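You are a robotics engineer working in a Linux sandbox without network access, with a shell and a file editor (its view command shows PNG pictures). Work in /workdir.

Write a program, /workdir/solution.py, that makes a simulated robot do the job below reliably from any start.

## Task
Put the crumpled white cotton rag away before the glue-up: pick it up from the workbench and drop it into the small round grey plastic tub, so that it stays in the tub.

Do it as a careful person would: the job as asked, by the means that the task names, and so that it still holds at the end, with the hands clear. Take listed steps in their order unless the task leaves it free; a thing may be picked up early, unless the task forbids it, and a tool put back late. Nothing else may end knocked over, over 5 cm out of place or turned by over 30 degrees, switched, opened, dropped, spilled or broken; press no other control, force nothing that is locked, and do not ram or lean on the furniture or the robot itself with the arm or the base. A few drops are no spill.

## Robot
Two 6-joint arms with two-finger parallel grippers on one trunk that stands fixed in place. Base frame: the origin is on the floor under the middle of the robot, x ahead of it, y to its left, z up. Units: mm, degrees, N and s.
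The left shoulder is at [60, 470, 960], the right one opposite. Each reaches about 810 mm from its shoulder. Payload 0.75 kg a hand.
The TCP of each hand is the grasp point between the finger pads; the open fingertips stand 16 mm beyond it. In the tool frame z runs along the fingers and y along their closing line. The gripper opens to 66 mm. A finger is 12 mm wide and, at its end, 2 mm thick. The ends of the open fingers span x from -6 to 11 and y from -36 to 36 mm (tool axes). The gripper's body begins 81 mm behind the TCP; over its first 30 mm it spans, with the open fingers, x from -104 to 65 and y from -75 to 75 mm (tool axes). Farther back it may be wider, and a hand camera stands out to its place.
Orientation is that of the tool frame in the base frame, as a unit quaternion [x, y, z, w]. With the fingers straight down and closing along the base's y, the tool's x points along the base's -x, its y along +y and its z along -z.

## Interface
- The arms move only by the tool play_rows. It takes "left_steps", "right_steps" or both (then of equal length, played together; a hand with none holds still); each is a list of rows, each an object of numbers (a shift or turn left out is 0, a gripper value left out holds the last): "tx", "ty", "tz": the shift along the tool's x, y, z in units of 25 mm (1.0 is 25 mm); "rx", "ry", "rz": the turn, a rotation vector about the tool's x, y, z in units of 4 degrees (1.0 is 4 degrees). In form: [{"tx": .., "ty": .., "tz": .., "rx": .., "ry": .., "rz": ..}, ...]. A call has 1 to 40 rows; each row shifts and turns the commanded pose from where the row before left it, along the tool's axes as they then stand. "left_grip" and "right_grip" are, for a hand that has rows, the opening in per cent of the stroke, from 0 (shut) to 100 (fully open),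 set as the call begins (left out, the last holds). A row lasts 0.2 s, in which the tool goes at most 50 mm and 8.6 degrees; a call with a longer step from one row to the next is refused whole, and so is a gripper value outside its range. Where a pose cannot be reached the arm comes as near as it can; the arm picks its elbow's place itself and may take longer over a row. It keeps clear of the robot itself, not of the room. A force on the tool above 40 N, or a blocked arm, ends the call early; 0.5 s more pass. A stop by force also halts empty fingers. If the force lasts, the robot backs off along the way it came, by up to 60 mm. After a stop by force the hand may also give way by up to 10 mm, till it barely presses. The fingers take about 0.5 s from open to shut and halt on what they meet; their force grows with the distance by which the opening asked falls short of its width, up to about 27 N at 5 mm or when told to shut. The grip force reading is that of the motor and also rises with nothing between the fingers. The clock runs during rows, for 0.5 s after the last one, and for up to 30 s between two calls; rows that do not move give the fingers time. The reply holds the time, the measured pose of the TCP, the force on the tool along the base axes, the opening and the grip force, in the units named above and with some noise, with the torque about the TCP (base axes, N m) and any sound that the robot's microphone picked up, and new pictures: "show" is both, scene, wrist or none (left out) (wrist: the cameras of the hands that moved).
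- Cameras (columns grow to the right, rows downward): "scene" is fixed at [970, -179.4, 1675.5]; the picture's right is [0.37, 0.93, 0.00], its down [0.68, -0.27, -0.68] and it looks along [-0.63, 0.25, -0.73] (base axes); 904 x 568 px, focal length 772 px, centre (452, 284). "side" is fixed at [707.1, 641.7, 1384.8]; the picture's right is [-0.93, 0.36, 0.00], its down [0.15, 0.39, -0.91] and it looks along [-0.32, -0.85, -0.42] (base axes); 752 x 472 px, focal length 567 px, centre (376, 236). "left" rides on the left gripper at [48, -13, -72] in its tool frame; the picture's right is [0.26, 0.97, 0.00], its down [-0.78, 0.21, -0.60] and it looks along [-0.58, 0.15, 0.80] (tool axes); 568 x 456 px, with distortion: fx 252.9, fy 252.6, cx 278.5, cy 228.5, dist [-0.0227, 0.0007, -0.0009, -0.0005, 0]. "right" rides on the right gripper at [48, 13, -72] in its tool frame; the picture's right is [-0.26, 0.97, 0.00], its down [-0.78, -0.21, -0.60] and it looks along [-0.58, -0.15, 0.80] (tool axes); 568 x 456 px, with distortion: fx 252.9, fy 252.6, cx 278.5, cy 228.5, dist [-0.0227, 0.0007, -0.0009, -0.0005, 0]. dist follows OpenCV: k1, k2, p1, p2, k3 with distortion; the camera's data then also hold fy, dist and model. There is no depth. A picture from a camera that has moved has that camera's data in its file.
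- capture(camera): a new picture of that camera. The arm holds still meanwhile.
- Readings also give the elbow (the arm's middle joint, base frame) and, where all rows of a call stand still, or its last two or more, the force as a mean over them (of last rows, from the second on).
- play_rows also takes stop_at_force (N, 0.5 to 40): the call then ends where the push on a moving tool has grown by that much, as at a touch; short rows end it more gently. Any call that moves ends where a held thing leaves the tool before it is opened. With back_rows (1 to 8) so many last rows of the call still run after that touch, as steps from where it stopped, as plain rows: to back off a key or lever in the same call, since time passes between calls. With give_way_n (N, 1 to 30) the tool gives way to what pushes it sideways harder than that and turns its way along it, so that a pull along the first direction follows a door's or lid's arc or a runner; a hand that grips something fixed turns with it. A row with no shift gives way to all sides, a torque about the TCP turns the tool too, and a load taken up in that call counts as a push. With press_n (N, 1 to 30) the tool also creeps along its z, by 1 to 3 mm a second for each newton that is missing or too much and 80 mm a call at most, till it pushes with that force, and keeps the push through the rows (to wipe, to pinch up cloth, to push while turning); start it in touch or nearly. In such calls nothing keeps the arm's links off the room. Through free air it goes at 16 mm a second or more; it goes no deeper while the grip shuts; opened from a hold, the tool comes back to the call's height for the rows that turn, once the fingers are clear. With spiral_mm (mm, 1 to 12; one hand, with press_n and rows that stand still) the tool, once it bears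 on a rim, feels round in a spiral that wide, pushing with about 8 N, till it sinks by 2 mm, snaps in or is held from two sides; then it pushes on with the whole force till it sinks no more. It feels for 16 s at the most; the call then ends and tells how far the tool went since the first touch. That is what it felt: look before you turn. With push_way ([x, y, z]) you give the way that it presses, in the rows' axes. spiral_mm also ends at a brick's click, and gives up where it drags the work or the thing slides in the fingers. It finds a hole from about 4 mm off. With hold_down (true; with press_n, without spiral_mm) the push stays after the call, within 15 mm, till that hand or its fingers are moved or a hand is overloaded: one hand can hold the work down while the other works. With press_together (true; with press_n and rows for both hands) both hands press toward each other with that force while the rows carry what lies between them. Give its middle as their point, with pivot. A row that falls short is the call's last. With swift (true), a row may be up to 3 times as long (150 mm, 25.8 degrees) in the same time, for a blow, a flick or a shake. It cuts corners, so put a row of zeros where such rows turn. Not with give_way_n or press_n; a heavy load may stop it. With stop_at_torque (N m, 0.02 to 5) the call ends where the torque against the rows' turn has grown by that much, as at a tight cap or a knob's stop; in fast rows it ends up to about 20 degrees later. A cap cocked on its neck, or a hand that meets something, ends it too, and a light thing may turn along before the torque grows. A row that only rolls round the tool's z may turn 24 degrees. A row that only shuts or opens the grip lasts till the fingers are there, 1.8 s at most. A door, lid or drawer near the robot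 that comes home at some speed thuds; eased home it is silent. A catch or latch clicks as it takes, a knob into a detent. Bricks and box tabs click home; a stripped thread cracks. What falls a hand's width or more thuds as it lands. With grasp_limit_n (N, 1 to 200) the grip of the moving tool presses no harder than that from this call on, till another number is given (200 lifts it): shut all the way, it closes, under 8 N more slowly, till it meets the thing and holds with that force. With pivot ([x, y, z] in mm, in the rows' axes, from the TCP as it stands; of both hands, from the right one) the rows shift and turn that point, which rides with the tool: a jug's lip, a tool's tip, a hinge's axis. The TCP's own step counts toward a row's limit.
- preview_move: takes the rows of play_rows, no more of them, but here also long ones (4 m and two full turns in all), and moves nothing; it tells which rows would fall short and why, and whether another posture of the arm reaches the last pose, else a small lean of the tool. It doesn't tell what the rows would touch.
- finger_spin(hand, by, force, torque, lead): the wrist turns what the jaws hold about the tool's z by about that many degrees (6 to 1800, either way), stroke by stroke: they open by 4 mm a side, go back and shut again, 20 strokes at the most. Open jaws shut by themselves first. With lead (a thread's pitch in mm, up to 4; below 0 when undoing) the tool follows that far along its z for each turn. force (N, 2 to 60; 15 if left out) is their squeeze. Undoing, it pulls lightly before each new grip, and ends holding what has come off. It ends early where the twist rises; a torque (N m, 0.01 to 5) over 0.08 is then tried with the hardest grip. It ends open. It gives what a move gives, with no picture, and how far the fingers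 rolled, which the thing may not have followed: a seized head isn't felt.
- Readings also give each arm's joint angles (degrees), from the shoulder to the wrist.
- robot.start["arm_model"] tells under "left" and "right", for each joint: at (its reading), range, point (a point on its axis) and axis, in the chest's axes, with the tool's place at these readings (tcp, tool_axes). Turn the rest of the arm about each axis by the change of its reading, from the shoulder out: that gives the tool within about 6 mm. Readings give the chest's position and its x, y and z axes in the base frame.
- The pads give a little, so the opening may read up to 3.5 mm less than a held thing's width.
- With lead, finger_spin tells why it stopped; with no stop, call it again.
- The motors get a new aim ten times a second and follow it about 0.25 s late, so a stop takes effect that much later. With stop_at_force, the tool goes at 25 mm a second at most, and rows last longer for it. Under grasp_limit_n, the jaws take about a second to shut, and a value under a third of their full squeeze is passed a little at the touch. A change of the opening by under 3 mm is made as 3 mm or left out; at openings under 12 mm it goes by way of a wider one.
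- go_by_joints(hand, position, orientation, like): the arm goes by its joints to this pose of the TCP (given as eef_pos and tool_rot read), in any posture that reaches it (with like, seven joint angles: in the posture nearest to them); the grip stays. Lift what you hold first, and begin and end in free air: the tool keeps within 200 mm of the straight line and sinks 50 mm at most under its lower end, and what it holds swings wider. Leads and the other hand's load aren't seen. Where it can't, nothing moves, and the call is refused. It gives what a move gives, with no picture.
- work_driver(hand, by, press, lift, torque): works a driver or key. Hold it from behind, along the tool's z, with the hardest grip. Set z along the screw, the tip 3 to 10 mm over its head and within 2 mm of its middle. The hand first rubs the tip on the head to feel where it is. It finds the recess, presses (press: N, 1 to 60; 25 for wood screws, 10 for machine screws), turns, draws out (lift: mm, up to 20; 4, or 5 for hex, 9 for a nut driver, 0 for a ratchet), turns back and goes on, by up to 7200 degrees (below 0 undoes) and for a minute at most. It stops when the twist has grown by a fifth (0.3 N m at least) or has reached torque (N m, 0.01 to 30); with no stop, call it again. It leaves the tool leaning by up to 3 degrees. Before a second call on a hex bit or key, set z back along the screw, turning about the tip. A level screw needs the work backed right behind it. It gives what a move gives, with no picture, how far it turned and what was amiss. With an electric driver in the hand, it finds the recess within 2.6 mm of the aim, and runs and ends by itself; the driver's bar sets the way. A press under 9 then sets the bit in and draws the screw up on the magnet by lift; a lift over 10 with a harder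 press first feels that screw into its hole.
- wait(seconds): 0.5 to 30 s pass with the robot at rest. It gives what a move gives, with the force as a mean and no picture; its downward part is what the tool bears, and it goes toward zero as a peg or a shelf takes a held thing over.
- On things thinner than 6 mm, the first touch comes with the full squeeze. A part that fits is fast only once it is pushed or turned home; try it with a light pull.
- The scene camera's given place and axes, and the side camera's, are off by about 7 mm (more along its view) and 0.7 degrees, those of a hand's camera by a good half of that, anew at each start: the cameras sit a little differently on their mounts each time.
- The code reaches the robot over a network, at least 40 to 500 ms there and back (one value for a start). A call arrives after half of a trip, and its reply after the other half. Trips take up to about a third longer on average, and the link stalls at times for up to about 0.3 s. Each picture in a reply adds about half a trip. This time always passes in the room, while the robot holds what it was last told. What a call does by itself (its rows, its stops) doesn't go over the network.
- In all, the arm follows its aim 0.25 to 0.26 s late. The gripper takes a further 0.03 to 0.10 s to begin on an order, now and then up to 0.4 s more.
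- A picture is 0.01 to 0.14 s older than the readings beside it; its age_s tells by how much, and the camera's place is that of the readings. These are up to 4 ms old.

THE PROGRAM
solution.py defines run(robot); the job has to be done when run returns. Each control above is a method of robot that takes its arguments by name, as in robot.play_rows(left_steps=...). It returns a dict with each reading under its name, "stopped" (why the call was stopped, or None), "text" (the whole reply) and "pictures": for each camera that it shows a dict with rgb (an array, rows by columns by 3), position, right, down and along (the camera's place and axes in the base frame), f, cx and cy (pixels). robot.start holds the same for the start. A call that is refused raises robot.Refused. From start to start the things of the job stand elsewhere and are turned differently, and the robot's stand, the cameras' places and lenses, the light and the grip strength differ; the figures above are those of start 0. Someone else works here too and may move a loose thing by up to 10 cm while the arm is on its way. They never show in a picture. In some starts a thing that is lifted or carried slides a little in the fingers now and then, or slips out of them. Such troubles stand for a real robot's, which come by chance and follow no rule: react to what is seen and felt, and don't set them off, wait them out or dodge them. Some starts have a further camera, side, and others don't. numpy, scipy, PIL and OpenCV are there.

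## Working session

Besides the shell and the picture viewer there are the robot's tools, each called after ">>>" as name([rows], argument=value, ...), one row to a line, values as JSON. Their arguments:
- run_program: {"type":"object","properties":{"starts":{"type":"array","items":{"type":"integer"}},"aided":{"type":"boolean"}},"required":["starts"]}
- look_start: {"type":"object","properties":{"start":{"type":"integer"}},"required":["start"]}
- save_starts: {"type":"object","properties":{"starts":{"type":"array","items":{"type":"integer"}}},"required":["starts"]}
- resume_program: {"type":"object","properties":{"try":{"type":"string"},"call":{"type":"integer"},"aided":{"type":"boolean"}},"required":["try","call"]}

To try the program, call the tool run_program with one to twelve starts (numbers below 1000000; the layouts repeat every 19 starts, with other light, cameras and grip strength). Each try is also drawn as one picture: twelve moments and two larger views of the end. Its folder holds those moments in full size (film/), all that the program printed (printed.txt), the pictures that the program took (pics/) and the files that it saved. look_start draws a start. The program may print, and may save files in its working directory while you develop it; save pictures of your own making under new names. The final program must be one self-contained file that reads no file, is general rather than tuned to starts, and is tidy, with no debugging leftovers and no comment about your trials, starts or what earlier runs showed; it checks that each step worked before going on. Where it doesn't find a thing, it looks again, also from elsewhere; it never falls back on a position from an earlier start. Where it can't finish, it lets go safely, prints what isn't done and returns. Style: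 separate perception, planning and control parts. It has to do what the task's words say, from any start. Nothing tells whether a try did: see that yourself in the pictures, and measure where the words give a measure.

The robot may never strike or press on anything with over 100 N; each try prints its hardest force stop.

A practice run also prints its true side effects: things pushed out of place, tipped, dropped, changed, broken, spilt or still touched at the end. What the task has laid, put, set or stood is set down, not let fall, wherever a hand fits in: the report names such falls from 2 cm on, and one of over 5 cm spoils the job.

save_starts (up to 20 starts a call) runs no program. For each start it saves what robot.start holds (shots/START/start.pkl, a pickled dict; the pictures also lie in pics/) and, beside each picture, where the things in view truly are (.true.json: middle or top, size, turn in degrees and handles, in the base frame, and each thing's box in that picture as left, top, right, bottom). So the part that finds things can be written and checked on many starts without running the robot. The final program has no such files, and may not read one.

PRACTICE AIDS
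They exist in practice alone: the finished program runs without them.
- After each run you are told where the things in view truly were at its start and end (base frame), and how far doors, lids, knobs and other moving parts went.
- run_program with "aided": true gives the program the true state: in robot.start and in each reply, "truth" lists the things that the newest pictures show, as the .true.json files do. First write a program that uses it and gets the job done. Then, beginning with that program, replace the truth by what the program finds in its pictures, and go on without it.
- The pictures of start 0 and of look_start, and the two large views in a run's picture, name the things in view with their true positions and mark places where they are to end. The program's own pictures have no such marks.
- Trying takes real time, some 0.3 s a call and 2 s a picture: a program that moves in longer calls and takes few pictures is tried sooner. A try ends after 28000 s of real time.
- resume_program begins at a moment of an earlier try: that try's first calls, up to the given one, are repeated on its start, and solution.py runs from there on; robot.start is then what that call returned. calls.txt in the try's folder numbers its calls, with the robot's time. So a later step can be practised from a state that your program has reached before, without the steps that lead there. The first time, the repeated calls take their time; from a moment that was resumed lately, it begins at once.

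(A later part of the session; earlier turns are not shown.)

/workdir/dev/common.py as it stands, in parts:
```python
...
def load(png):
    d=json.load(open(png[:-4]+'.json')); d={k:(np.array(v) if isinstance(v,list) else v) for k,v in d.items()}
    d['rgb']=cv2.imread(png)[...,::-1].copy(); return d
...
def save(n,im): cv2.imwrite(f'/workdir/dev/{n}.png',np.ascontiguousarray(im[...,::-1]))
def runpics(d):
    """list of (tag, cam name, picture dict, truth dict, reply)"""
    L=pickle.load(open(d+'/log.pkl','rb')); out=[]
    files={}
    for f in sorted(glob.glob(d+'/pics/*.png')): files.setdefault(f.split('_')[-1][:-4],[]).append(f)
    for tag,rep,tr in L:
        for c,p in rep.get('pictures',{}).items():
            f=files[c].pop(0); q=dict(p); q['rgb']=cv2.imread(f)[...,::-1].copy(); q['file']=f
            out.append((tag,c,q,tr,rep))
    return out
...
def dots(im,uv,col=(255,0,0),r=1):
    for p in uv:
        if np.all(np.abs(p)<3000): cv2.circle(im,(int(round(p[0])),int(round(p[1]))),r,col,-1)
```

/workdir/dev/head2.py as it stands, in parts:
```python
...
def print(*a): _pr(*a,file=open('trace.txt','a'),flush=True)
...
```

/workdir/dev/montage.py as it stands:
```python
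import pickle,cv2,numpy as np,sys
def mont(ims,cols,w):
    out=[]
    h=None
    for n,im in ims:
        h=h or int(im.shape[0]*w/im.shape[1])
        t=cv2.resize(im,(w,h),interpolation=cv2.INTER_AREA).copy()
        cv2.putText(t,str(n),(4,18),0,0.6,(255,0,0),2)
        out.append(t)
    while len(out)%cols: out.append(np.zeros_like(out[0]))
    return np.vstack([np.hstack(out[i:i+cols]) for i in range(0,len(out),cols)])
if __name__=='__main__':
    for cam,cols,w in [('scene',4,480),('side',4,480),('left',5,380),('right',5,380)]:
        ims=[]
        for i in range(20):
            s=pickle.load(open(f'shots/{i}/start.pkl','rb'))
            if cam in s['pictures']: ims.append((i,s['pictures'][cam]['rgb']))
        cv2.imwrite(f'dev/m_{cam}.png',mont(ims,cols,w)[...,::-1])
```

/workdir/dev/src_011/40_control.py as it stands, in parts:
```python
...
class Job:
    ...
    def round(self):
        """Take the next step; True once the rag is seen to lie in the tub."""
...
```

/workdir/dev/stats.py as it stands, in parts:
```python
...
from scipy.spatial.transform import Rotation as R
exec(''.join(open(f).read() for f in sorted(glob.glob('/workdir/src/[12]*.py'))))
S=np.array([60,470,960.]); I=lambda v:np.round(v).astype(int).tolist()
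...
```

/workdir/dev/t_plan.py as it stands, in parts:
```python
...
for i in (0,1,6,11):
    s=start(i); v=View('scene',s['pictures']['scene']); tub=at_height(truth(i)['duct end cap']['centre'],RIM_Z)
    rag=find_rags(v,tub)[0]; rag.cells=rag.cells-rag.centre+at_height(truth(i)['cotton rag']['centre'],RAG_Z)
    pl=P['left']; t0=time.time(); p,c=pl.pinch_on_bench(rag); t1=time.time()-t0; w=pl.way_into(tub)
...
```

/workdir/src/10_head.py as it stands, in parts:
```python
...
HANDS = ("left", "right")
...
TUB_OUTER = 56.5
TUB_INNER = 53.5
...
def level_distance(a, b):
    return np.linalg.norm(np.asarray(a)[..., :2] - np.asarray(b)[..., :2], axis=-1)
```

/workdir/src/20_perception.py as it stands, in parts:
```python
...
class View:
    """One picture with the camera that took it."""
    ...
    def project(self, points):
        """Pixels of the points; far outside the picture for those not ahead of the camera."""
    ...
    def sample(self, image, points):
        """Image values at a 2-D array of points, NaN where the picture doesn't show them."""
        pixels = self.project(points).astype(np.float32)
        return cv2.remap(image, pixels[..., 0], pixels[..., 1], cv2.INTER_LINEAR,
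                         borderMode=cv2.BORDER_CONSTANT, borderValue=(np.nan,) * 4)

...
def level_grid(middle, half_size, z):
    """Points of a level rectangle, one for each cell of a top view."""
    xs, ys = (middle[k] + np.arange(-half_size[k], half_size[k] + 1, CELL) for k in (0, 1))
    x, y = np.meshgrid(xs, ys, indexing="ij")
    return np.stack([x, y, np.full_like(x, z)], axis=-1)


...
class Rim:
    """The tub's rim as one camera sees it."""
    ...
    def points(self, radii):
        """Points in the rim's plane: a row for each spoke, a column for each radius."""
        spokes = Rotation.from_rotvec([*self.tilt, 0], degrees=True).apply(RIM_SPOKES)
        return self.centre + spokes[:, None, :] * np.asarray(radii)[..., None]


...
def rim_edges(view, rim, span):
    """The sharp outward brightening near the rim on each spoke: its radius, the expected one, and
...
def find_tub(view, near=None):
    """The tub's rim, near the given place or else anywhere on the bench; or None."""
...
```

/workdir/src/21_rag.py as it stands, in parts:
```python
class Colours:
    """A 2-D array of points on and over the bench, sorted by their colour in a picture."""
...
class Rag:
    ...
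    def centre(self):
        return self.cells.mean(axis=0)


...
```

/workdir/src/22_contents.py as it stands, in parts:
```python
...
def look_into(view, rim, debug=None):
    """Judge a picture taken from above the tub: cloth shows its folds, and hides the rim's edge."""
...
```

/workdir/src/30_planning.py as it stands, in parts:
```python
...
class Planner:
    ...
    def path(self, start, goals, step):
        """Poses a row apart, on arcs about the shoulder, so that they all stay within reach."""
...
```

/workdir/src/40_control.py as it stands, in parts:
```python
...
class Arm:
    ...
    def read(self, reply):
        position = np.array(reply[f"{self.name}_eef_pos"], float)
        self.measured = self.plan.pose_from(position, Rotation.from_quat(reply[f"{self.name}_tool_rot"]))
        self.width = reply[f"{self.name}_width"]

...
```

View /workdir/dev/a.png

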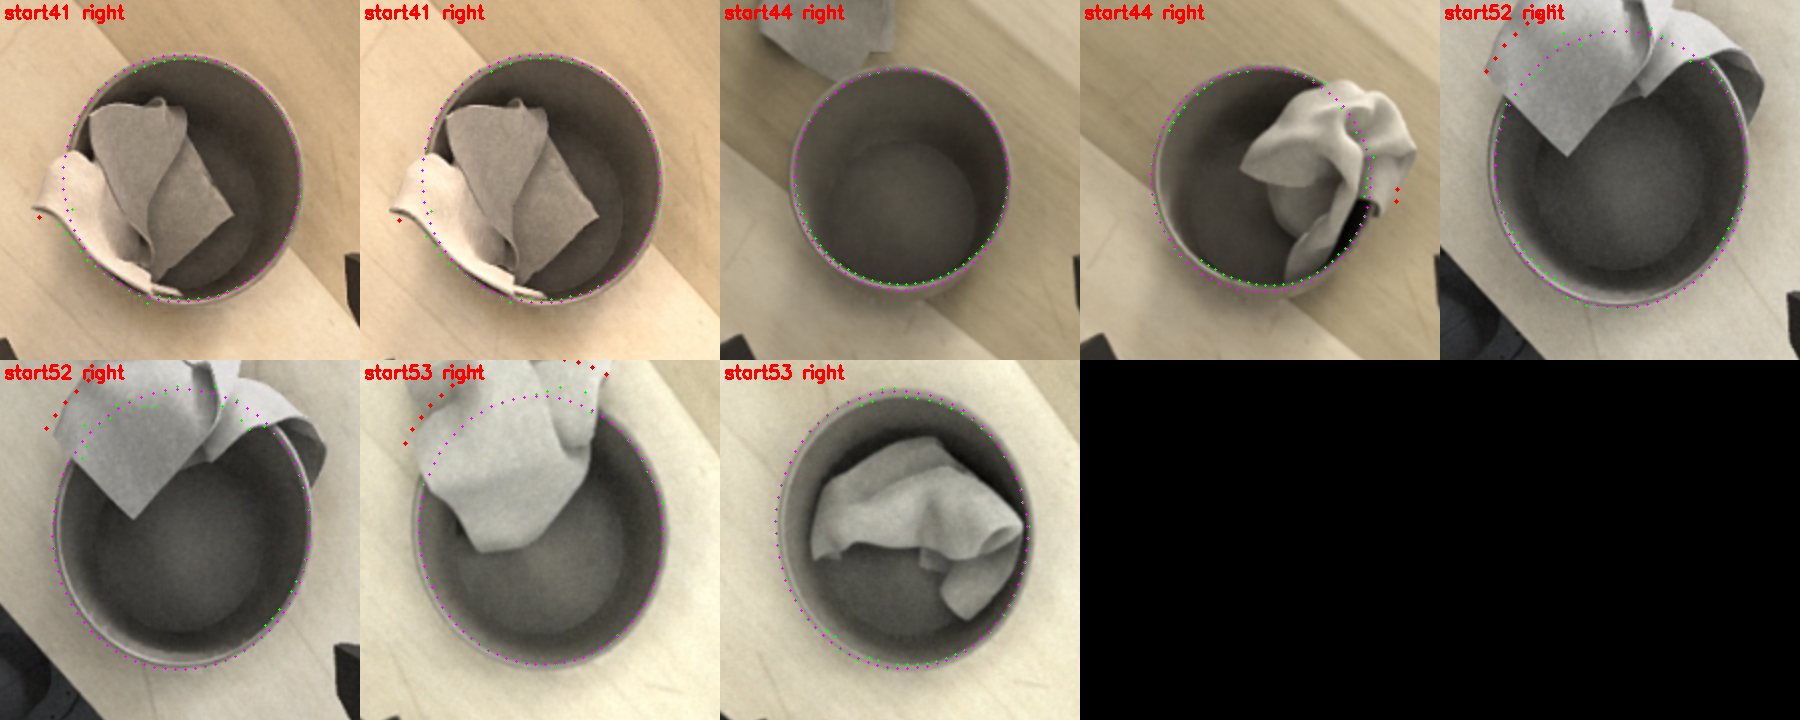

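```bash
cd /workdir/dev; grep -v "^      " ../runs/015_start44/trace.txt | cut -c1-200 | sed -n 14,60p; ls ../runs | cut -c1-3 | uniq -c
```

```text
   cap left pick_from_bench/close_look_at_rag TRUE rag [684.0, 67.0, 910.0] top 939.0 tub [583.0, -62.0] corners [(214, 901), (102, 901), (85, 903), (178, 901)]
l 2 pick_from_bench/q/pinch t 17.6 cmd [ 641.   98. 1005.] err [ -0.  -2. -23.] ang [54, 0, 0] st 553 F [ 25. -15.   1.] w 66.0  
l 18 pick_from_bench/q/pinch t 20.8 cmd [680.  73. 832.] err [-16.   8.  85.] ang [54, 0, 0] st 574 F [-8.  6. -1.] w 65.8 stopped in row 13 (left hand): the force on the tool passed its limit at 40 N
!! SETBACK stopped in row 13 (left hand): the force on the tool passed its limit at 40 N (the readings are from after the stop); the commanded pose is now the measured one
l 16 rise t 24.6 cmd [ 640.   97. 1150.] err [  3.  -0. -21.] ang [65, 0, 0] st 578 F [-1.  1. -9.] w 66.0  
   cap scene inspect/follow_tub TRUE rag [684.0, 67.0, 910.0] top 939.0 tub [583.0, -62.0] corners [(215, 901), (102, 901), (85, 903), (179, 901)]
l 9 inspect/close_look_at_tub/stand_by t 27.2 cmd [ 427.  100. 1130.] err [ 4. -2. -9.] ang [23, 0, 0] st 567 F [ 13. -11.   4.] w 66.0  
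r 26 inspect/close_look_at_tub t 33.0 cmd [ 508. -126. 1130.] err [-1. -3. 10.] ang [32, 0, 165] st 571 F [4. 2. 8.] w 66.0  
   cap right inspect/close_look_at_tub TRUE rag [684.0, 67.0, 910.0] top 939.0 tub [583.0, -62.0] corners [(215, 901), (102, 901), (85, 903), (179, 901)]
r 25 stand_by t 39.0 cmd [ 396. -202. 1130.] err [ 5.  2. -8.] ang [0, 0, 0] st 567 F [18. 13.  9.] w 66.0  
   cap scene search_rag/views_from_everywhere TRUE rag [684.0, 67.0, 910.0] top 939.0 tub [583.0, -62.0] corners [(215, 901), (102, 901), (85, 903), (179, 901)]
l 11 pick_from_bench/aim/close_look_at_tub t 42.2 cmd [ 522.   -3. 1045.] err [-3.  2.  8.] ang [44, 0, 0] st 570 F [-18.  19.  -8.] w 66.0  
   cap left pick_from_bench/aim/close_look_at_tub TRUE rag [684.0, 67.0, 910.0] top 939.0 tub [583.0, -62.0] corners [(215, 901), (102, 901), (85, 903), (179, 901)]
   cap scene pick_from_bench/aim/learn_correction TRUE rag [684.0, 67.0, 910.0] top 939.0 tub [583.0, -62.0] corners [(215, 901), (102, 901), (85, 903), (179, 901)]
   cap side pick_from_bench/aim/learn_correction TRUE rag [684.0, 67.0, 910.0] top 939.0 tub [583.0, -62.0] corners [(215, 901), (102, 901), (85, 903), (179, 901)]
   cap right pick_from_bench/aim/learn_correction TRUE rag [684.0, 67.0, 910.0] top 939.0 tub [583.0, -62.0] corners [(215, 901), (102, 901), (85, 903), (179, 901)]
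l 6 pick_from_bench/close_look_at_rag/rise t 45.8 cmd [ 522.   -3. 1150.] err [  3.  -3. -19.] ang [59, 0, 0] st 571 F [ 4. -4. -3.] w 66.0  
l 12 pick_from_bench/close_look_at_rag t 48.9 cmd [ 612.  101. 1005.] err [-1.  0. 14.] ang [41, 0, 0] st 568 F [-2.  1.  4.] w 66.0  
   cap scene pick_from_bench/close_look_at_rag/follow_tub TRUE rag [684.0, 67.0, 910.0] top 939.0 tub [583.0, -62.0] corners [(215, 901), (102, 901), (85, 903), (179, 901)]
   cap left pick_from_bench/close_look_at_rag TRUE rag [684.0, 67.0, 910.0] top 939.0 tub [583.0, -62.0] corners [(215, 901), (102, 901), (85, 903), (179, 901)]
l 3 pick_from_bench/q/pinch t 50.9 cmd [ 655.   90. 1005.] err [-2.  0. 12.] ang [55, 0, 0] st 565 F [-1. -1.  5.] w 66.0  
l 11 pick_from_bench/q/pinch t 53.7 cmd [680.  73. 907.] err [-1. -0. 12.] ang [55, 0, 0] st 576 F [-22.  15.   3.] w 66.0  
l 2 pick_from_bench/q/pinch/grip t 56.3 cmd [680.  73. 907.] err [-1. -1. 10.] ang [55, 0, 0] st 576 F [-17.   9.   2.] w 3.7  
l 9 pick_from_bench/q/pinch t 58.7 cmd [ 655.   90. 1005.] err [  2.  -1. -17.] ang [55, 0, 0] st 565 F [ 22. -12.  -2.] w 3.7  
l 8 put_in_tub/rise t 60.9 cmd [ 642.   98. 1150.] err [  3.  -2. -21.] ang [65, 0, 0] st 579 F [-1.  0. -9.] w 3.7  
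l 7 put_in_tub t 62.9 cmd [ 556.  -30. 1150.] err [-1.  3.  0.] ang [69, 0, 0] st 580 F [-14.  14.  -8.] w 3.7  
   cap scene put_in_tub/follow_tub TRUE rag [573.0, -40.0, 1119.0] top 1168.0 tub [583.0, -62.0] corners [(40, 1119), (23, 1039), (38, 1067), (81, 1136)]
l 5 put_in_tub t 64.8 cmd [ 565.  -38. 1083.] err [-1.  0. 13.] ang [69, 0, 0] st 564 F [ 3. -5.  6.] w 3.7  
l 26 put_in_tub t 70.8 cmd [ 596.  -70. 1003.] err [-1.  0.  7.] ang [69, 0, 0] st 586 F [-22.  22.  -4.] w 3.7  
l 2 put_in_tub/let_go/grip t 72.0 cmd [ 596.  -70. 1003.] err [-1. -0.  8.] ang [69, 0, 0] st 586 F [-9.  7.  2.] w 41.7  
l 12 put_in_tub/let_go/rise t 75.0 cmd [ 555.  -28. 1150.] err [  3.  -2. -22.] ang [69, 0, 0] st 578 F [-2.  2. -9.] w 41.7  
l 2 put_in_tub/let_go/grip t 76.2 cmd [ 555.  -28. 1150.] err [  2.  -2. -15.] ang [69, 0, 0] st 578 F [ 8. -6. -2.] w 65.6  
   cap scene inspect/follow_tub TRUE rag [610.0, -83.0, 951.0] top 995.0 tub [583.0, -62.0] corners [(56, 912), (36, 905), (50, 911), (15, 960)]
l 8 inspect/close_look_at_tub/stand_by t 78.6 cmd [ 427.  100. 1130.] err [ 4. -3. -7.] ang [23, 0, 0] st 567 F [ 16. -16.   9.] w 65.6  
r 27 inspect/close_look_at_tub t 84.7 cmd [ 508. -126. 1130.] err [-2. -1.  9.] ang [32, 0, 165] st 571 F [4. 3. 8.] w 66.0  
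   cap right inspect/close_look_at_tub TRUE rag [610.0, -83.0, 951.0] top 995.0 tub [583.0, -62.0] corners [(56, 912), (36, 905), (50, 911), (15, 960)]
l 13 withdraw t 88.2 cmd [ 269.  110. 1151.] err [ 1. -4. -7.] ang [-1, 0, -60] st 573 F [ 5. -6. -0.] w 65.6  
r 20 withdraw t 92.8 cmd [ 258. -132. 1151.] err [ 3.  4. -6.] ang [-1, 0, 60] st 555 F [12. 19. 13.] w 66.0  
      1 002
      1 007
      6 008
      8 009
      8 010
      4 011
      6 012
     12 013
      8 014
     12 015
```

```bash
cd /workdir/dev; cat > mk_set.py <<'E'
from common import *
exec(''.join(open(f).read() for f in sorted(glob.glob('/workdir/src/[12]*.py'))))
S=[]
for d in sorted(glob.glob('/workdir/runs/*')):
    if not os.path.exists(d+'/log.pkl'): continue
    try: P=runpics(d)
    except Exception as e: print(d,'skip',repr(e)); continue
    last=None
    for tag,c,p,tr,rep in P:
        if not(tag=='top' or tag.startswith('inspect/close')) or 'duct end cap' not in tr or c not in HANDS: continue
        t=np.array(tr['duct end cap']['centre']); r=tr['cotton rag']
        key=tuple(np.round(np.array(r['centre'])/4))
        if key==last: continue
        last=key
        S.append(dict(run=d.split('/')[-1],cam=c,pic=p,tub=t,rag=r))
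pickle.dump(S,open('set_in.pkl','wb')); print(len(S))
E
python3 mk_set.py
```

```text
/workdir/runs/002_start0 skip ValueError('not enough values to unpack (expected 3, got 2)')
68
```

```bash
cd /workdir/dev; cat stats.py; python3 stats.py '01[1235]*' | cut -c1-200
```

```text
from common import *
from scipy.spatial.transform import Rotation as R
exec(''.join(open(f).read() for f in sorted(glob.glob('/workdir/src/[12]*.py'))))
S=np.array([60,470,960.]); I=lambda v:np.round(v).astype(int).tolist()
Q=lambda p:R.from_euler('z',-np.arctan2(*(np.array(p)-S)[1::-1]))
for d in sorted(sum([glob.glob('/workdir/runs/'+p) for p in sys.argv[1:]],[])):
    L=pickle.load(open(d+'/log.pkl','rb')); T=open(d+'/trace.txt').read().split('\n')
    try:
        g=next(i for i,x in enumerate(L) if x[0].endswith('pinch/grip')); r0=np.array(L[0][2]['cotton rag']['centre']); p=np.array(L[g][1]['left_eef_pos'])
        o=next(i for i,x in enumerate(L) if x[0].endswith('let_go/grip')); tub=np.array(L[o][2]['duct end cap']['centre']); rel=np.array(L[o][1]['left_eef_pos'])
        h=[i for i in range(o) if L[i][0]=='put_in_tub/follow_tub'][0]; hp=next(np.array(L[i][1]['left_eef_pos']) for i in range(h,0,-1) if 'left_eef_pos' in L[i][1])
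        t=L[h][2]['cotton rag']; e=next(x for x in L[o:] if x[0]=='inspect/follow_tub')[2]['cotton rag']
    except StopIteration: continue
    import re
    sc=[np.array([float(x) for x in re.search(r'\[\s*([-\d.]+)\s+([-\d.]+)',l.split("['")[1]).groups()]+[0]) for l in T if 'find_rags scene' in l][0]
    st=[np.array([float(x) for x in re.search(r'\[\s*([-\d.]+)\s+([-\d.]+)',l).groups()]+[0]) for l in T if 'find_tub scene' in l][0]
    t0=np.array(L[0][2]['duct end cap']['centre'])
    print(d[-3:],'pinch',I(Q(r0).apply(p-r0)),'scene-rel',I(Q(r0).apply(sc-st+t0-r0))[:2],'hang',I(Q(hp).apply(t['centre']-hp)),[I(Q(hp).apply(c-hp)) for c in t['own_corners']],'rel',I(Q(tub).apply(rel-tub))[:2],'end',I(Q(tub).apply(e['centre']-tub))[:2],e['top_z'],max(I([np.hypot(*(c-tub)[:2]) for c in e['own_corners']])))Traceback (most recent call last):
  File "/workdir/dev/stats.py", line 15, in <module>
    sc=[np.array([float(x) for x in re.search(r'\[\s*([-\d.]+)\s+([-\d.]+)',l.split("['")[1]).groups()]+[0]) for l in T if 'find_rags scene' in l][0]
       ~~~~~~~~~~~~~~~~~~~~~~~~~~~~~~~~~~~~~~~~~~~~~~~~~~~~~~~~~~~~~~~~~~~~~~~~~~~~~~~~~~~~~~~~~~~~~~~~~~~~~~~~~~~~~~~~~~~~~~~~~~~~~~~~~~~~~~~~~~~^^^
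IndexError: list index out of range
```

```bash
cd /workdir/dev; cat > t_set.py <<'E'
from common import *
exec(''.join(open(f).read() for f in sorted(glob.glob('/workdir/src/[12]*.py'))))
S=pickle.load(open('set_in.pkl','rb'))
ims=[]
for i,s in enumerate(S):
    v=View(s['cam'],s['pic']); rim=find_tub(v,s['tub'])
    if rim is None: print(i,s['run'],'no rim'); continue
    im=cv2.resize(s['pic']['rgb'],None,fx=1.4,fy=1.4)
    q=(v.project(rim.centre)*1.4).astype(int); im=np.pad(im,((200,200),(200,200),(0,0)))[q[1]+200-135:q[1]+200+135,q[0]+200-135:q[0]+200+135]
    d=np.hypot(*(np.array(s['rag']['centre'])-s['tub'])[:2])
    ims.append((f"{i} d{d:.0f}",im))
save('a',mont(ims[:35],7,270)); save('b',mont(ims[35:70],7,270))
E
python3 t_set.py
```

```text
(no output)
```

View /workdir/dev/a.png

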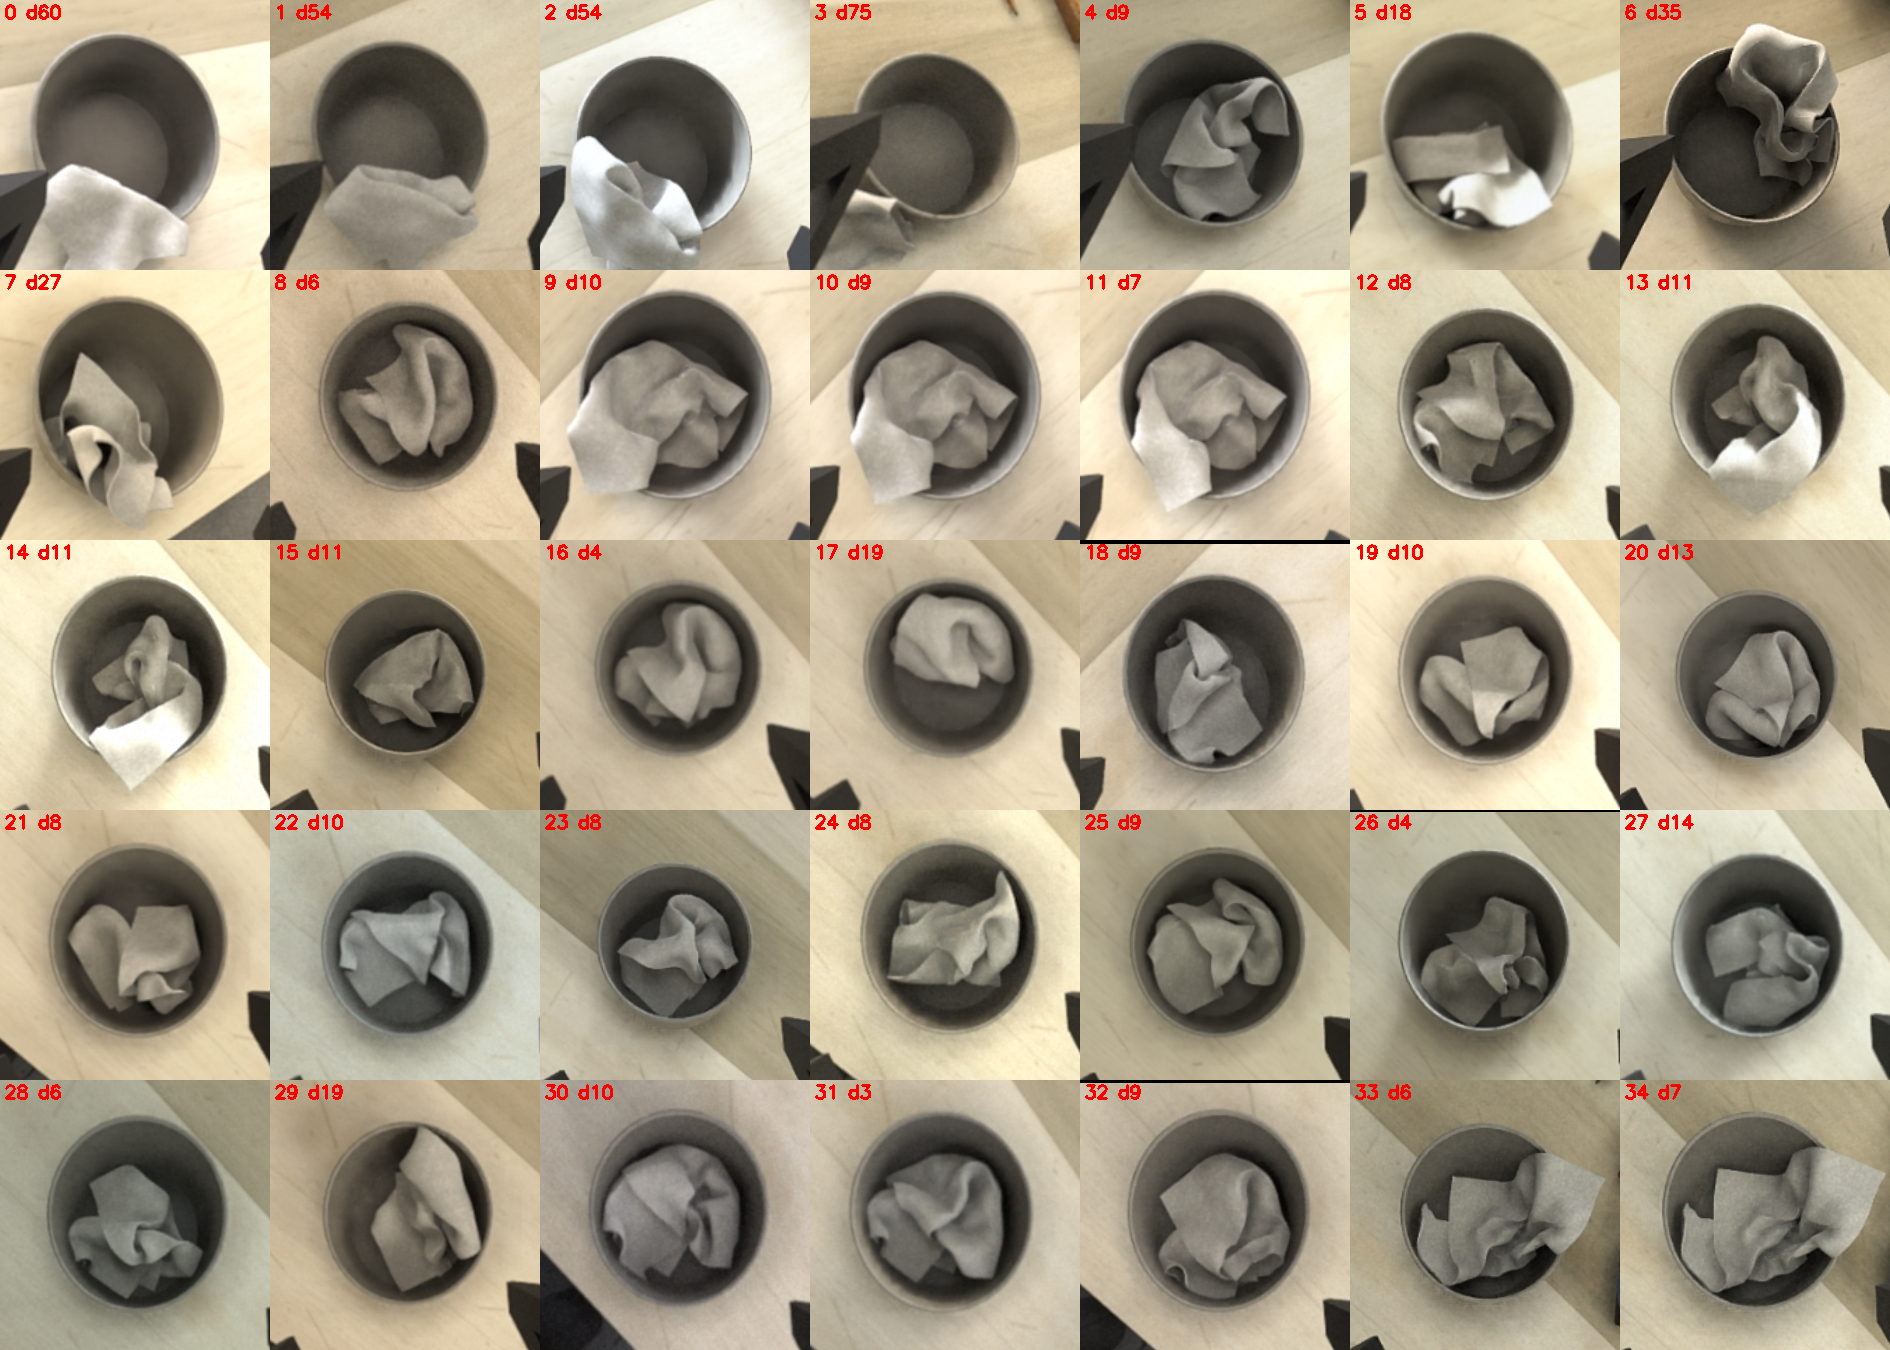

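View /workdir/dev/b.png

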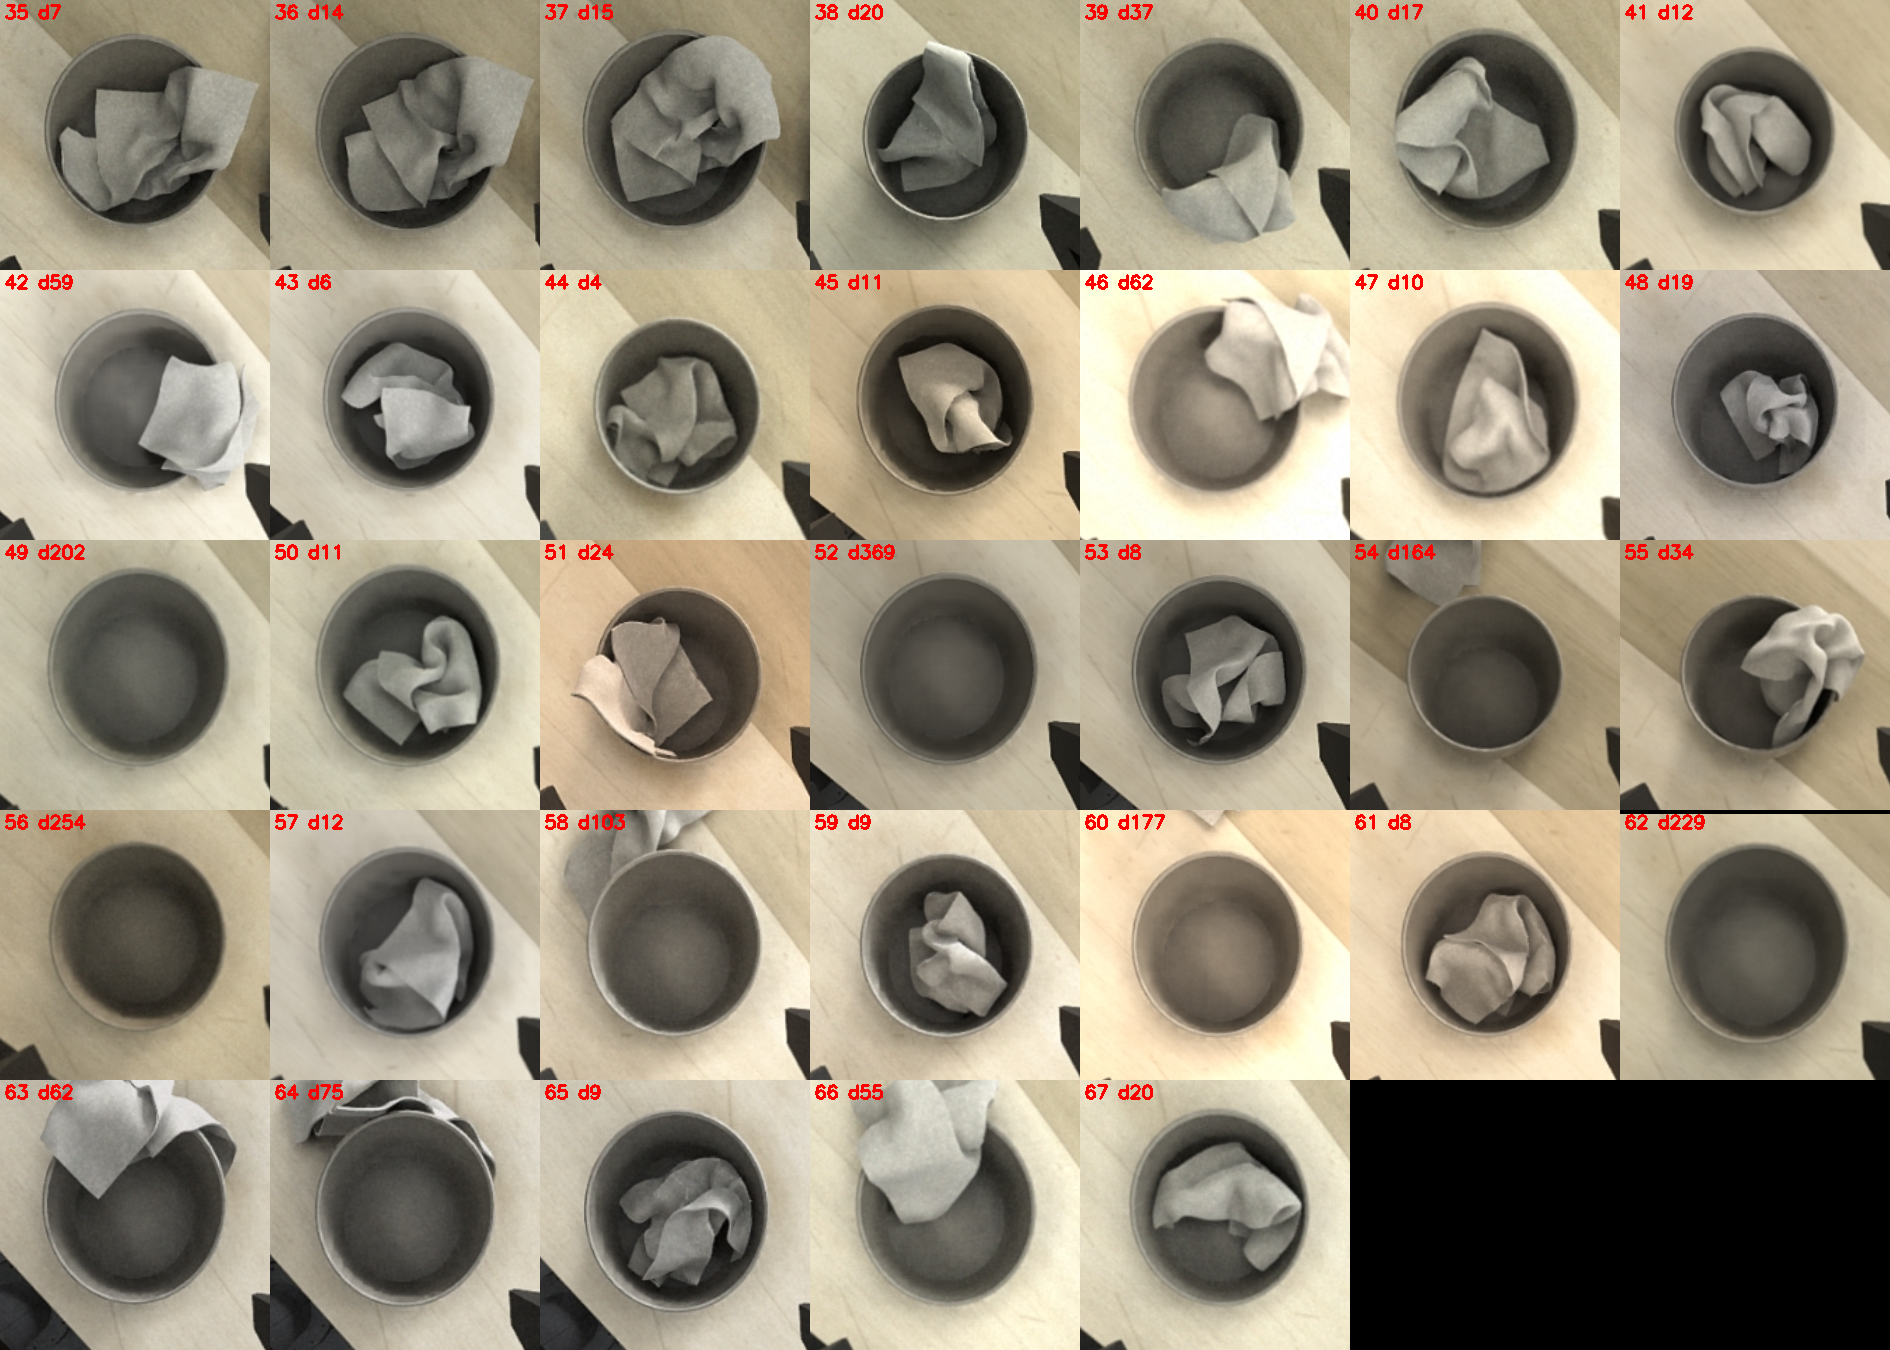

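```bash
cd /workdir/dev; cat > t_feat.py <<'E'
from common import *
exec(''.join(open(f).read() for f in sorted(glob.glob('/workdir/src/[12]*.py'))))
S=pickle.load(open('set_in.pkl','rb'))
ims=[]
for i in map(int,sys.argv[1:]):
    s=S[i]; v=View(s['cam'],s['pic']); rim=find_tub(v,s['tub'])
    rr=np.arange(30,100,0.5)
    far=Colours(v,rim.points(np.arange(62,136,2.)))
    P=rim.points(rr)
    tone=v.sample(v.warmth+0.28*v.log_grey,P); t0=np.nanmedian(v.sample(v.warmth+0.28*v.log_grey,rim.points(np.arange(62,136,2.)))-far.tone)
    b=v.sample(v.blue,P); b0=np.nanmedian(v.sample(v.blue,rim.points(np.arange(62,136,2.)))/far.whiteness)
    A=cv2.applyColorMap(np.uint8(np.clip(np.nan_to_num((tone-t0+0.3)/0.4),0,1)*255),cv2.COLORMAP_JET)[...,::-1]
    B=cv2.applyColorMap(np.uint8(np.clip(np.nan_to_num(b/b0/1.5),0,1)*255),cv2.COLORMAP_JET)[...,::-1]
    im=cv2.resize(np.hstack([A,B]),(360,360),interpolation=cv2.INTER_NEAREST)
    ims.append((str(i),im))
save('a',mont(ims,5,360))
E
python3 t_feat.py 55 51 46 13 14 33 6 39 40 38 29 5 58 64 1
```

```text
(no output)
```

View /workdir/dev/a.png

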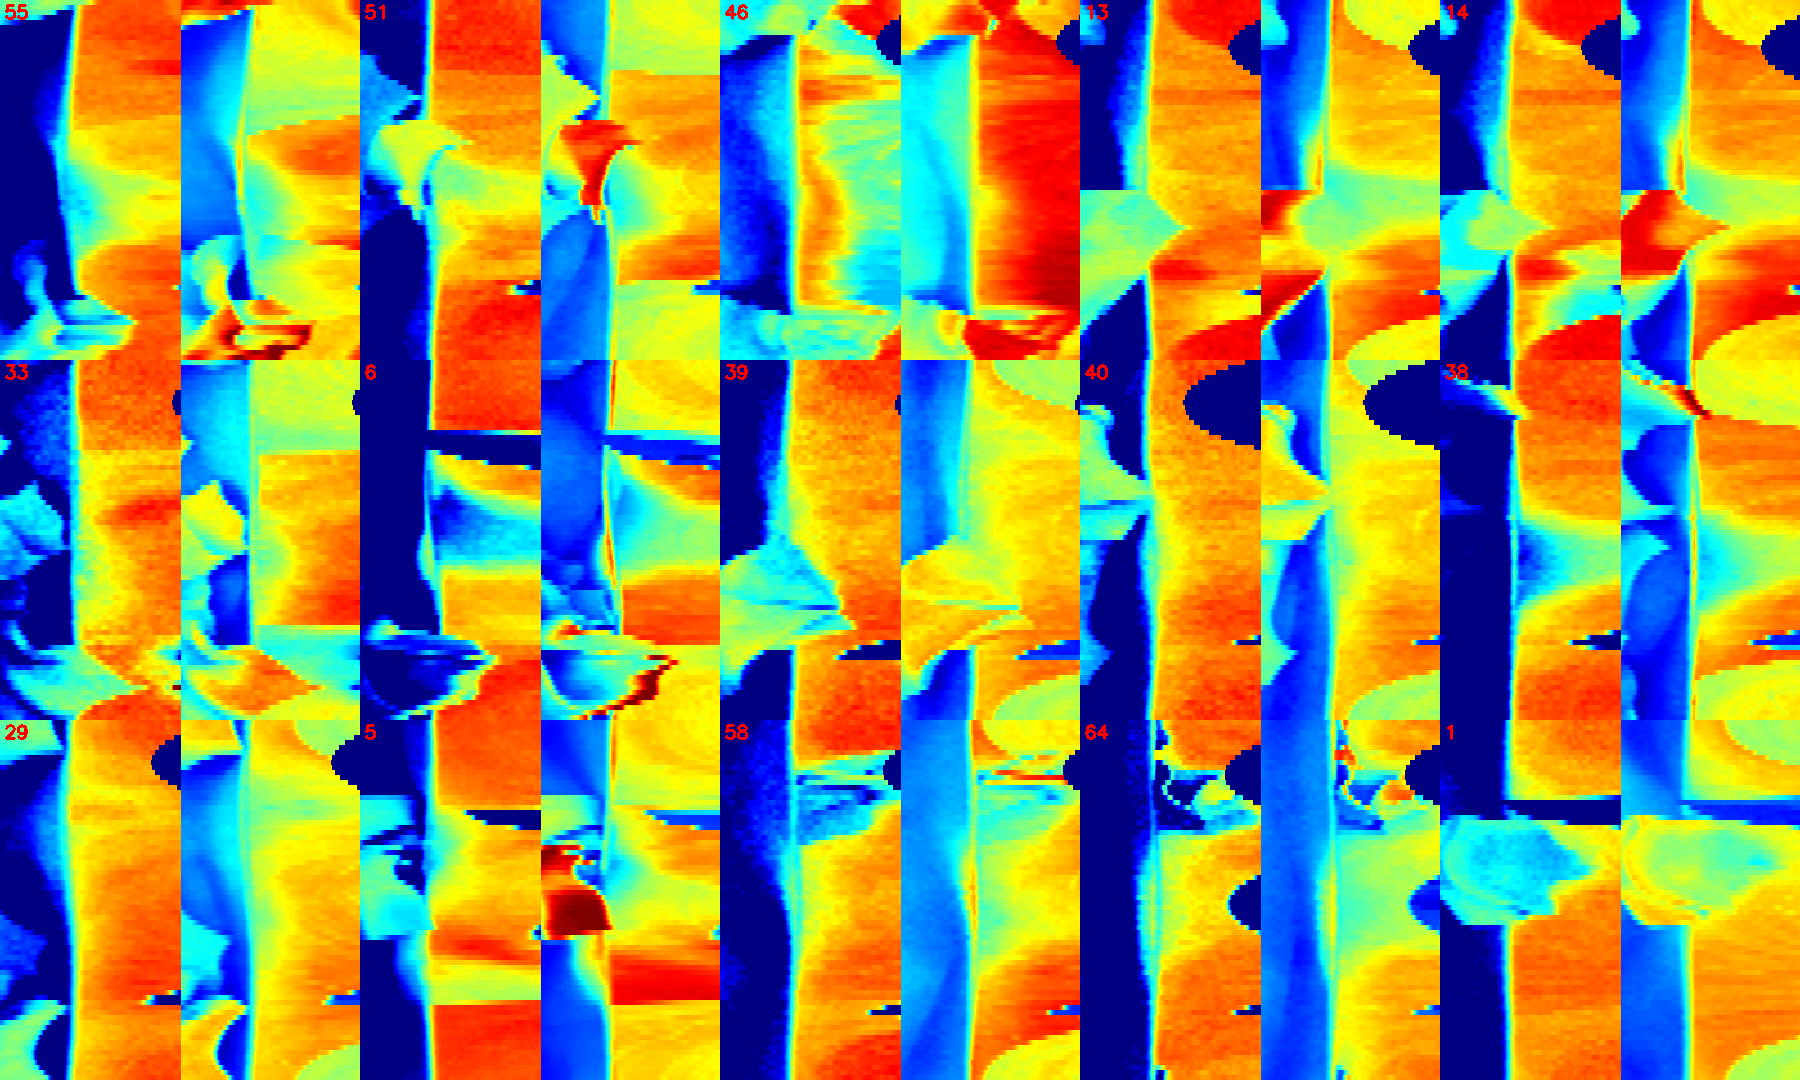

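```bash
cd /workdir/dev; cat > t_feat2.py <<'E'
from common import *
exec(''.join(open(f).read() for f in sorted(glob.glob('/workdir/src/[12]*.py'))))
S=pickle.load(open('set_in.pkl','rb'))
if not os.path.exists('rims.pkl') or len(pickle.load(open('rims.pkl','rb')))!=len(S):
    pickle.dump([(lambda r:(r.centre,r.tilt,r.seen))(find_tub(View(s['cam'],s['pic']),s['tub'])) for s in S],open('rims.pkl','wb'))
RM=pickle.load(open('rims.pkl','rb'))
lab={**{i:'EMPTY' for i in (49,52,54,56,58,60,62,64)},**{i:'DRAPE' for i in (0,1,2,3,6,39,42,46,55,63,66)},**{i:'flap' for i in (7,9,10,11,13,14,33,34,35,36,37,38,51)}}
out=[]
for i,s in enumerate(S):
    v=View(s['cam'],s['pic']); rim=Rim(*RM[i])
    inn=rim.points(np.arange(TUB_INNER-7,TUB_INNER-1.9,1)); ou=rim.points(np.arange(TUB_OUTER+3,TUB_OUTER+8.1,1))
    dW=v.sample(v.warmth,ou).mean(1)-v.sample(v.warmth,inn).mean(1)
    dL=v.sample(v.log_grey,ou).mean(1)-v.sample(v.log_grey,inn).mean(1)
    C=Colours(v,rim.points(np.arange(TUB_OUTER+3,TUB_OUTER+80,2.0)))
    wh=C.whiteness[:,:3].mean(1); to=C.tone[:,:3].mean(1)
    def run(c): return ndimage.uniform_filter1d(c.astype(float),7,mode='wrap').max()*7
    D={}; look_into(v,rim,D)
    rs=[run((dW<a)&(np.abs(dL)<b)&(wh>0.4)&(to<c)) for a,b,c in ((0.03,0.35,-0.03),(0.05,0.35,-0.03),(0.03,0.5,-0.03),(0.05,0.5,-0.05),(0.03,0.25,1),(0.02,0.35,1))]
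    inside = level_grid(rim.centre, (TUB_INNER, TUB_INNER), rim.centre[2]); m=level_distance(inside, rim.centre) < TUB_INNER - 9
    g=v.sample(v.log_grey, inside)
    f2=[]
    for sg,th in ((0.7,0.08),(0.7,0.15),(1.0,0.12)):
        sl=np.hypot(*np.gradient(cv2.GaussianBlur(g,(0,0),sg))); f2.append(np.mean(sl[m]>th))
    out.append((lab.get(i,'in'),i,'old %.0f'%run(D['covered']),np.round(rs).astype(int),np.round(f2,2)))
for o in sorted(out,key=lambda o:o[:2]): print(*o)
E
python3 t_feat2.py
```

```text
DRAPE 0 old 7 [7 7 7 7 7 7] [0.23 0.07 0.1 ]
DRAPE 1 old 7 [7 7 7 7 7 7] [0.17 0.05 0.08]
DRAPE 2 old 7 [5 7 7 7 3 5] [0.18 0.1  0.12]
DRAPE 3 old 4 [6 6 7 5 1 6] [0.17 0.05 0.08]
DRAPE 6 old 7 [7 7 7 7 6 7] [0.58 0.3  0.37]
DRAPE 39 old 7 [7 7 7 7 7 7] [0.26 0.09 0.12]
DRAPE 42 old 7 [7 7 7 7 7 7] [0.16 0.09 0.11]
DRAPE 46 old 4 [7 7 7 7 6 7] [0.14 0.06 0.08]
DRAPE 55 old 2 [5 6 7 7 4 5] [0.32 0.14 0.19]
DRAPE 63 old 7 [7 7 7 7 7 7] [0.17 0.07 0.09]
DRAPE 66 old 7 [7 7 7 7 7 7] [0.2  0.08 0.1 ]
EMPTY 49 old 0 [7 7 7 7 0 7] [0.09 0.   0.  ]
EMPTY 52 old 0 [0 0 0 0 0 0] [0.08 0.   0.  ]
EMPTY 54 old 0 [0 0 3 4 0 0] [0.04 0.   0.  ]
EMPTY 56 old 0 [7 7 7 7 7 7] [0.14 0.03 0.04]
EMPTY 58 old 2 [6 6 7 7 4 6] [0.03 0.   0.  ]
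EMPTY 60 old 0 [0 0 1 0 0 0] [0.02 0.   0.  ]
EMPTY 62 old 0 [0 0 0 0 0 0] [0.08 0.   0.  ]
EMPTY 64 old 0 [3 3 4 4 1 3] [0.05 0.   0.  ]
flap 7 old 4 [4 5 4 6 4 3] [0.36 0.21 0.25]
flap 9 old 7 [7 7 7 7 7 7] [0.45 0.23 0.27]
flap 10 old 4 [5 6 5 6 5 5] [0.45 0.24 0.29]
flap 11 old 3 [4 4 4 4 4 4] [0.47 0.25 0.31]
flap 13 old 3 [7 7 7 7 7 5] [0.55 0.33 0.39]
flap 14 old 0 [4 5 4 5 4 3] [0.53 0.29 0.36]
flap 33 old 7 [7 7 7 7 7 7] [0.38 0.21 0.25]
flap 34 old 7 [7 7 7 7 7 7] [0.38 0.21 0.25]
flap 35 old 7 [7 7 7 7 7 7] [0.36 0.18 0.23]
flap 36 old 7 [7 7 7 7 7 7] [0.42 0.21 0.25]
flap 37 old 7 [7 7 7 7 7 7] [0.48 0.22 0.27]
flap 38 old 0 [0 0 0 0 0 0] [0.45 0.25 0.31]
flap 51 old 1 [3 6 3 5 3 2] [0.26 0.13 0.15]
in 4 old 1 [0 0 1 1 0 0] [0.54 0.27 0.34]
in 5 old 0 [1 2 4 5 0 1] [0.35 0.18 0.23]
in 8 old 0 [1 4 5 7 0 0] [0.54 0.32 0.38]
in 12 old 0 [0 0 0 0 0 0] [0.55 0.29 0.35]
in 15 old 0 [0 0 0 0 0 0] [0.47 0.27 0.32]
in 16 old 0 [0 0 0 0 0 0] [0.51 0.27 0.35]
in 17 old 0 [0 0 1 0 0 0] [0.32 0.12 0.16]
in 18 old 0 [0 0 0 0 0 0] [0.41 0.19 0.23]
in 19 old 0 [0 0 0 0 0 0] [0.43 0.27 0.32]
in 20 old 0 [0 0 0 0 0 0] [0.37 0.2  0.23]
in 21 old 0 [0 0 0 0 0 0] [0.47 0.31 0.35]
in 22 old 0 [0 0 0 0 0 0] [0.49 0.28 0.34]
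in 23 old 1 [0 0 0 0 0 0] [0.52 0.27 0.34]
in 24 old 0 [0 0 1 1 0 0] [0.49 0.27 0.32]
in 25 old 0 [0 0 0 0 0 0] [0.51 0.3  0.36]
in 26 old 0 [0 1 0 1 0 0] [0.45 0.25 0.28]
in 27 old 0 [0 2 0 2 0 0] [0.54 0.26 0.34]
in 28 old 0 [0 0 0 1 0 0] [0.48 0.23 0.28]
in 29 old 0 [1 1 7 4 0 0] [0.37 0.17 0.23]
in 30 old 0 [0 0 5 7 0 0] [0.5  0.29 0.34]
in 31 old 0 [0 0 0 0 0 0] [0.49 0.27 0.31]
in 32 old 0 [0 0 0 0 0 0] [0.43 0.25 0.28]
in 40 old 0 [0 1 0 1 0 0] [0.44 0.21 0.27]
in 41 old 0 [0 0 0 0 0 0] [0.56 0.33 0.39]
in 43 old 0 [0 0 2 1 0 0] [0.48 0.32 0.39]
in 44 old 0 [0 0 0 0 0 0] [0.5  0.26 0.31]
in 45 old 0 [0 0 0 0 0 0] [0.53 0.36 0.41]
in 47 old 0 [0 0 0 1 0 0] [0.39 0.16 0.2 ]
in 48 old 0 [0 0 6 7 0 0] [0.49 0.26 0.29]
in 50 old 0 [0 0 7 6 0 0] [0.55 0.31 0.37]
in 53 old 0 [0 0 0 0 0 0] [0.54 0.36 0.42]
in 57 old 0 [0 0 0 0 0 0] [0.37 0.21 0.25]
in 59 old 0 [0 0 0 0 0 0] [0.58 0.29 0.37]
in 61 old 0 [0 0 0 1 0 0] [0.4  0.21 0.26]
in 65 old 0 [0 0 0 1 0 0] [0.61 0.34 0.43]
in 67 old 0 [0 1 0 2 0 0] [0.38 0.21 0.24]
```

```bash
cd /workdir/dev; cat > v_set.py <<'E'
from common import *
exec(''.join(open(f).read() for f in sorted(glob.glob('/workdir/src/[12]*.py'))))
S=pickle.load(open('set_in.pkl','rb'))
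ims=[]
for i in map(int,sys.argv[1:]):
    s=S[i]; v=View(s['cam'],s['pic']); rim=find_tub(v,s['tub'])
    print(i,s['run'],rim.centre.round(),rim.tilt.round(1),rim.seen.mean().round(2),s['tub'])
    im=cv2.resize(s['pic']['rgb'],None,fx=2.8,fy=2.8,interpolation=cv2.INTER_CUBIC)
    radii,ex,st=rim_edges(v,rim,6)
    dots(im,v.project(rim.points(radii[:,None]))[st>0,0]*2.8+.9,(0,255,0),1)
    uv=v.project(rim.points([TUB_OUTER]))*2.8+.9
    dots(im,uv[:,0],(255,0,255),1)
    q=(v.project(rim.centre)*2.8).astype(int); im=np.pad(im,((300,300),(300,300),(0,0)))[q[1]+300-230:q[1]+300+230,q[0]+300-230:q[0]+300+230]
    ims.append((str(i),im))
save('a',mont(ims,4,460))
E
python3 v_set.py 49 56 58 8 29 30 48 50
```

```text
49 015_start40 [ 449. -107.  972.] [ 0.3 -0.9] 0.95 [ 450. -104.  933.]
56 015_start45 [ 431. -104.  967.] [-0.2 -0.5] 0.91 [ 437. -113.  933.]
58 015_start49 [468. -24. 961.] [-1.  -0.8] 0.98 [463. -32. 933.]
8 011_start0 [ 454. -129.  967.] [-0.7 -0.5] 0.96 [ 464. -127.  933.]
29 013_start127 [ 505. -115.  955.] [-1.6  1.5] 0.97 [ 501. -116.  933.]
30 013_start128 [396. -54. 965.] [-0.  -0.4] 0.93 [397. -52. 933.]
48 014_start142 [513.  -2. 964.] [ 4.2 -2.6] 0.99 [509.  -6. 933.]
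50 015_start40 [ 449. -107.  973.] [ 0.3 -0.4] 0.96 [ 450. -104.  933.]
```

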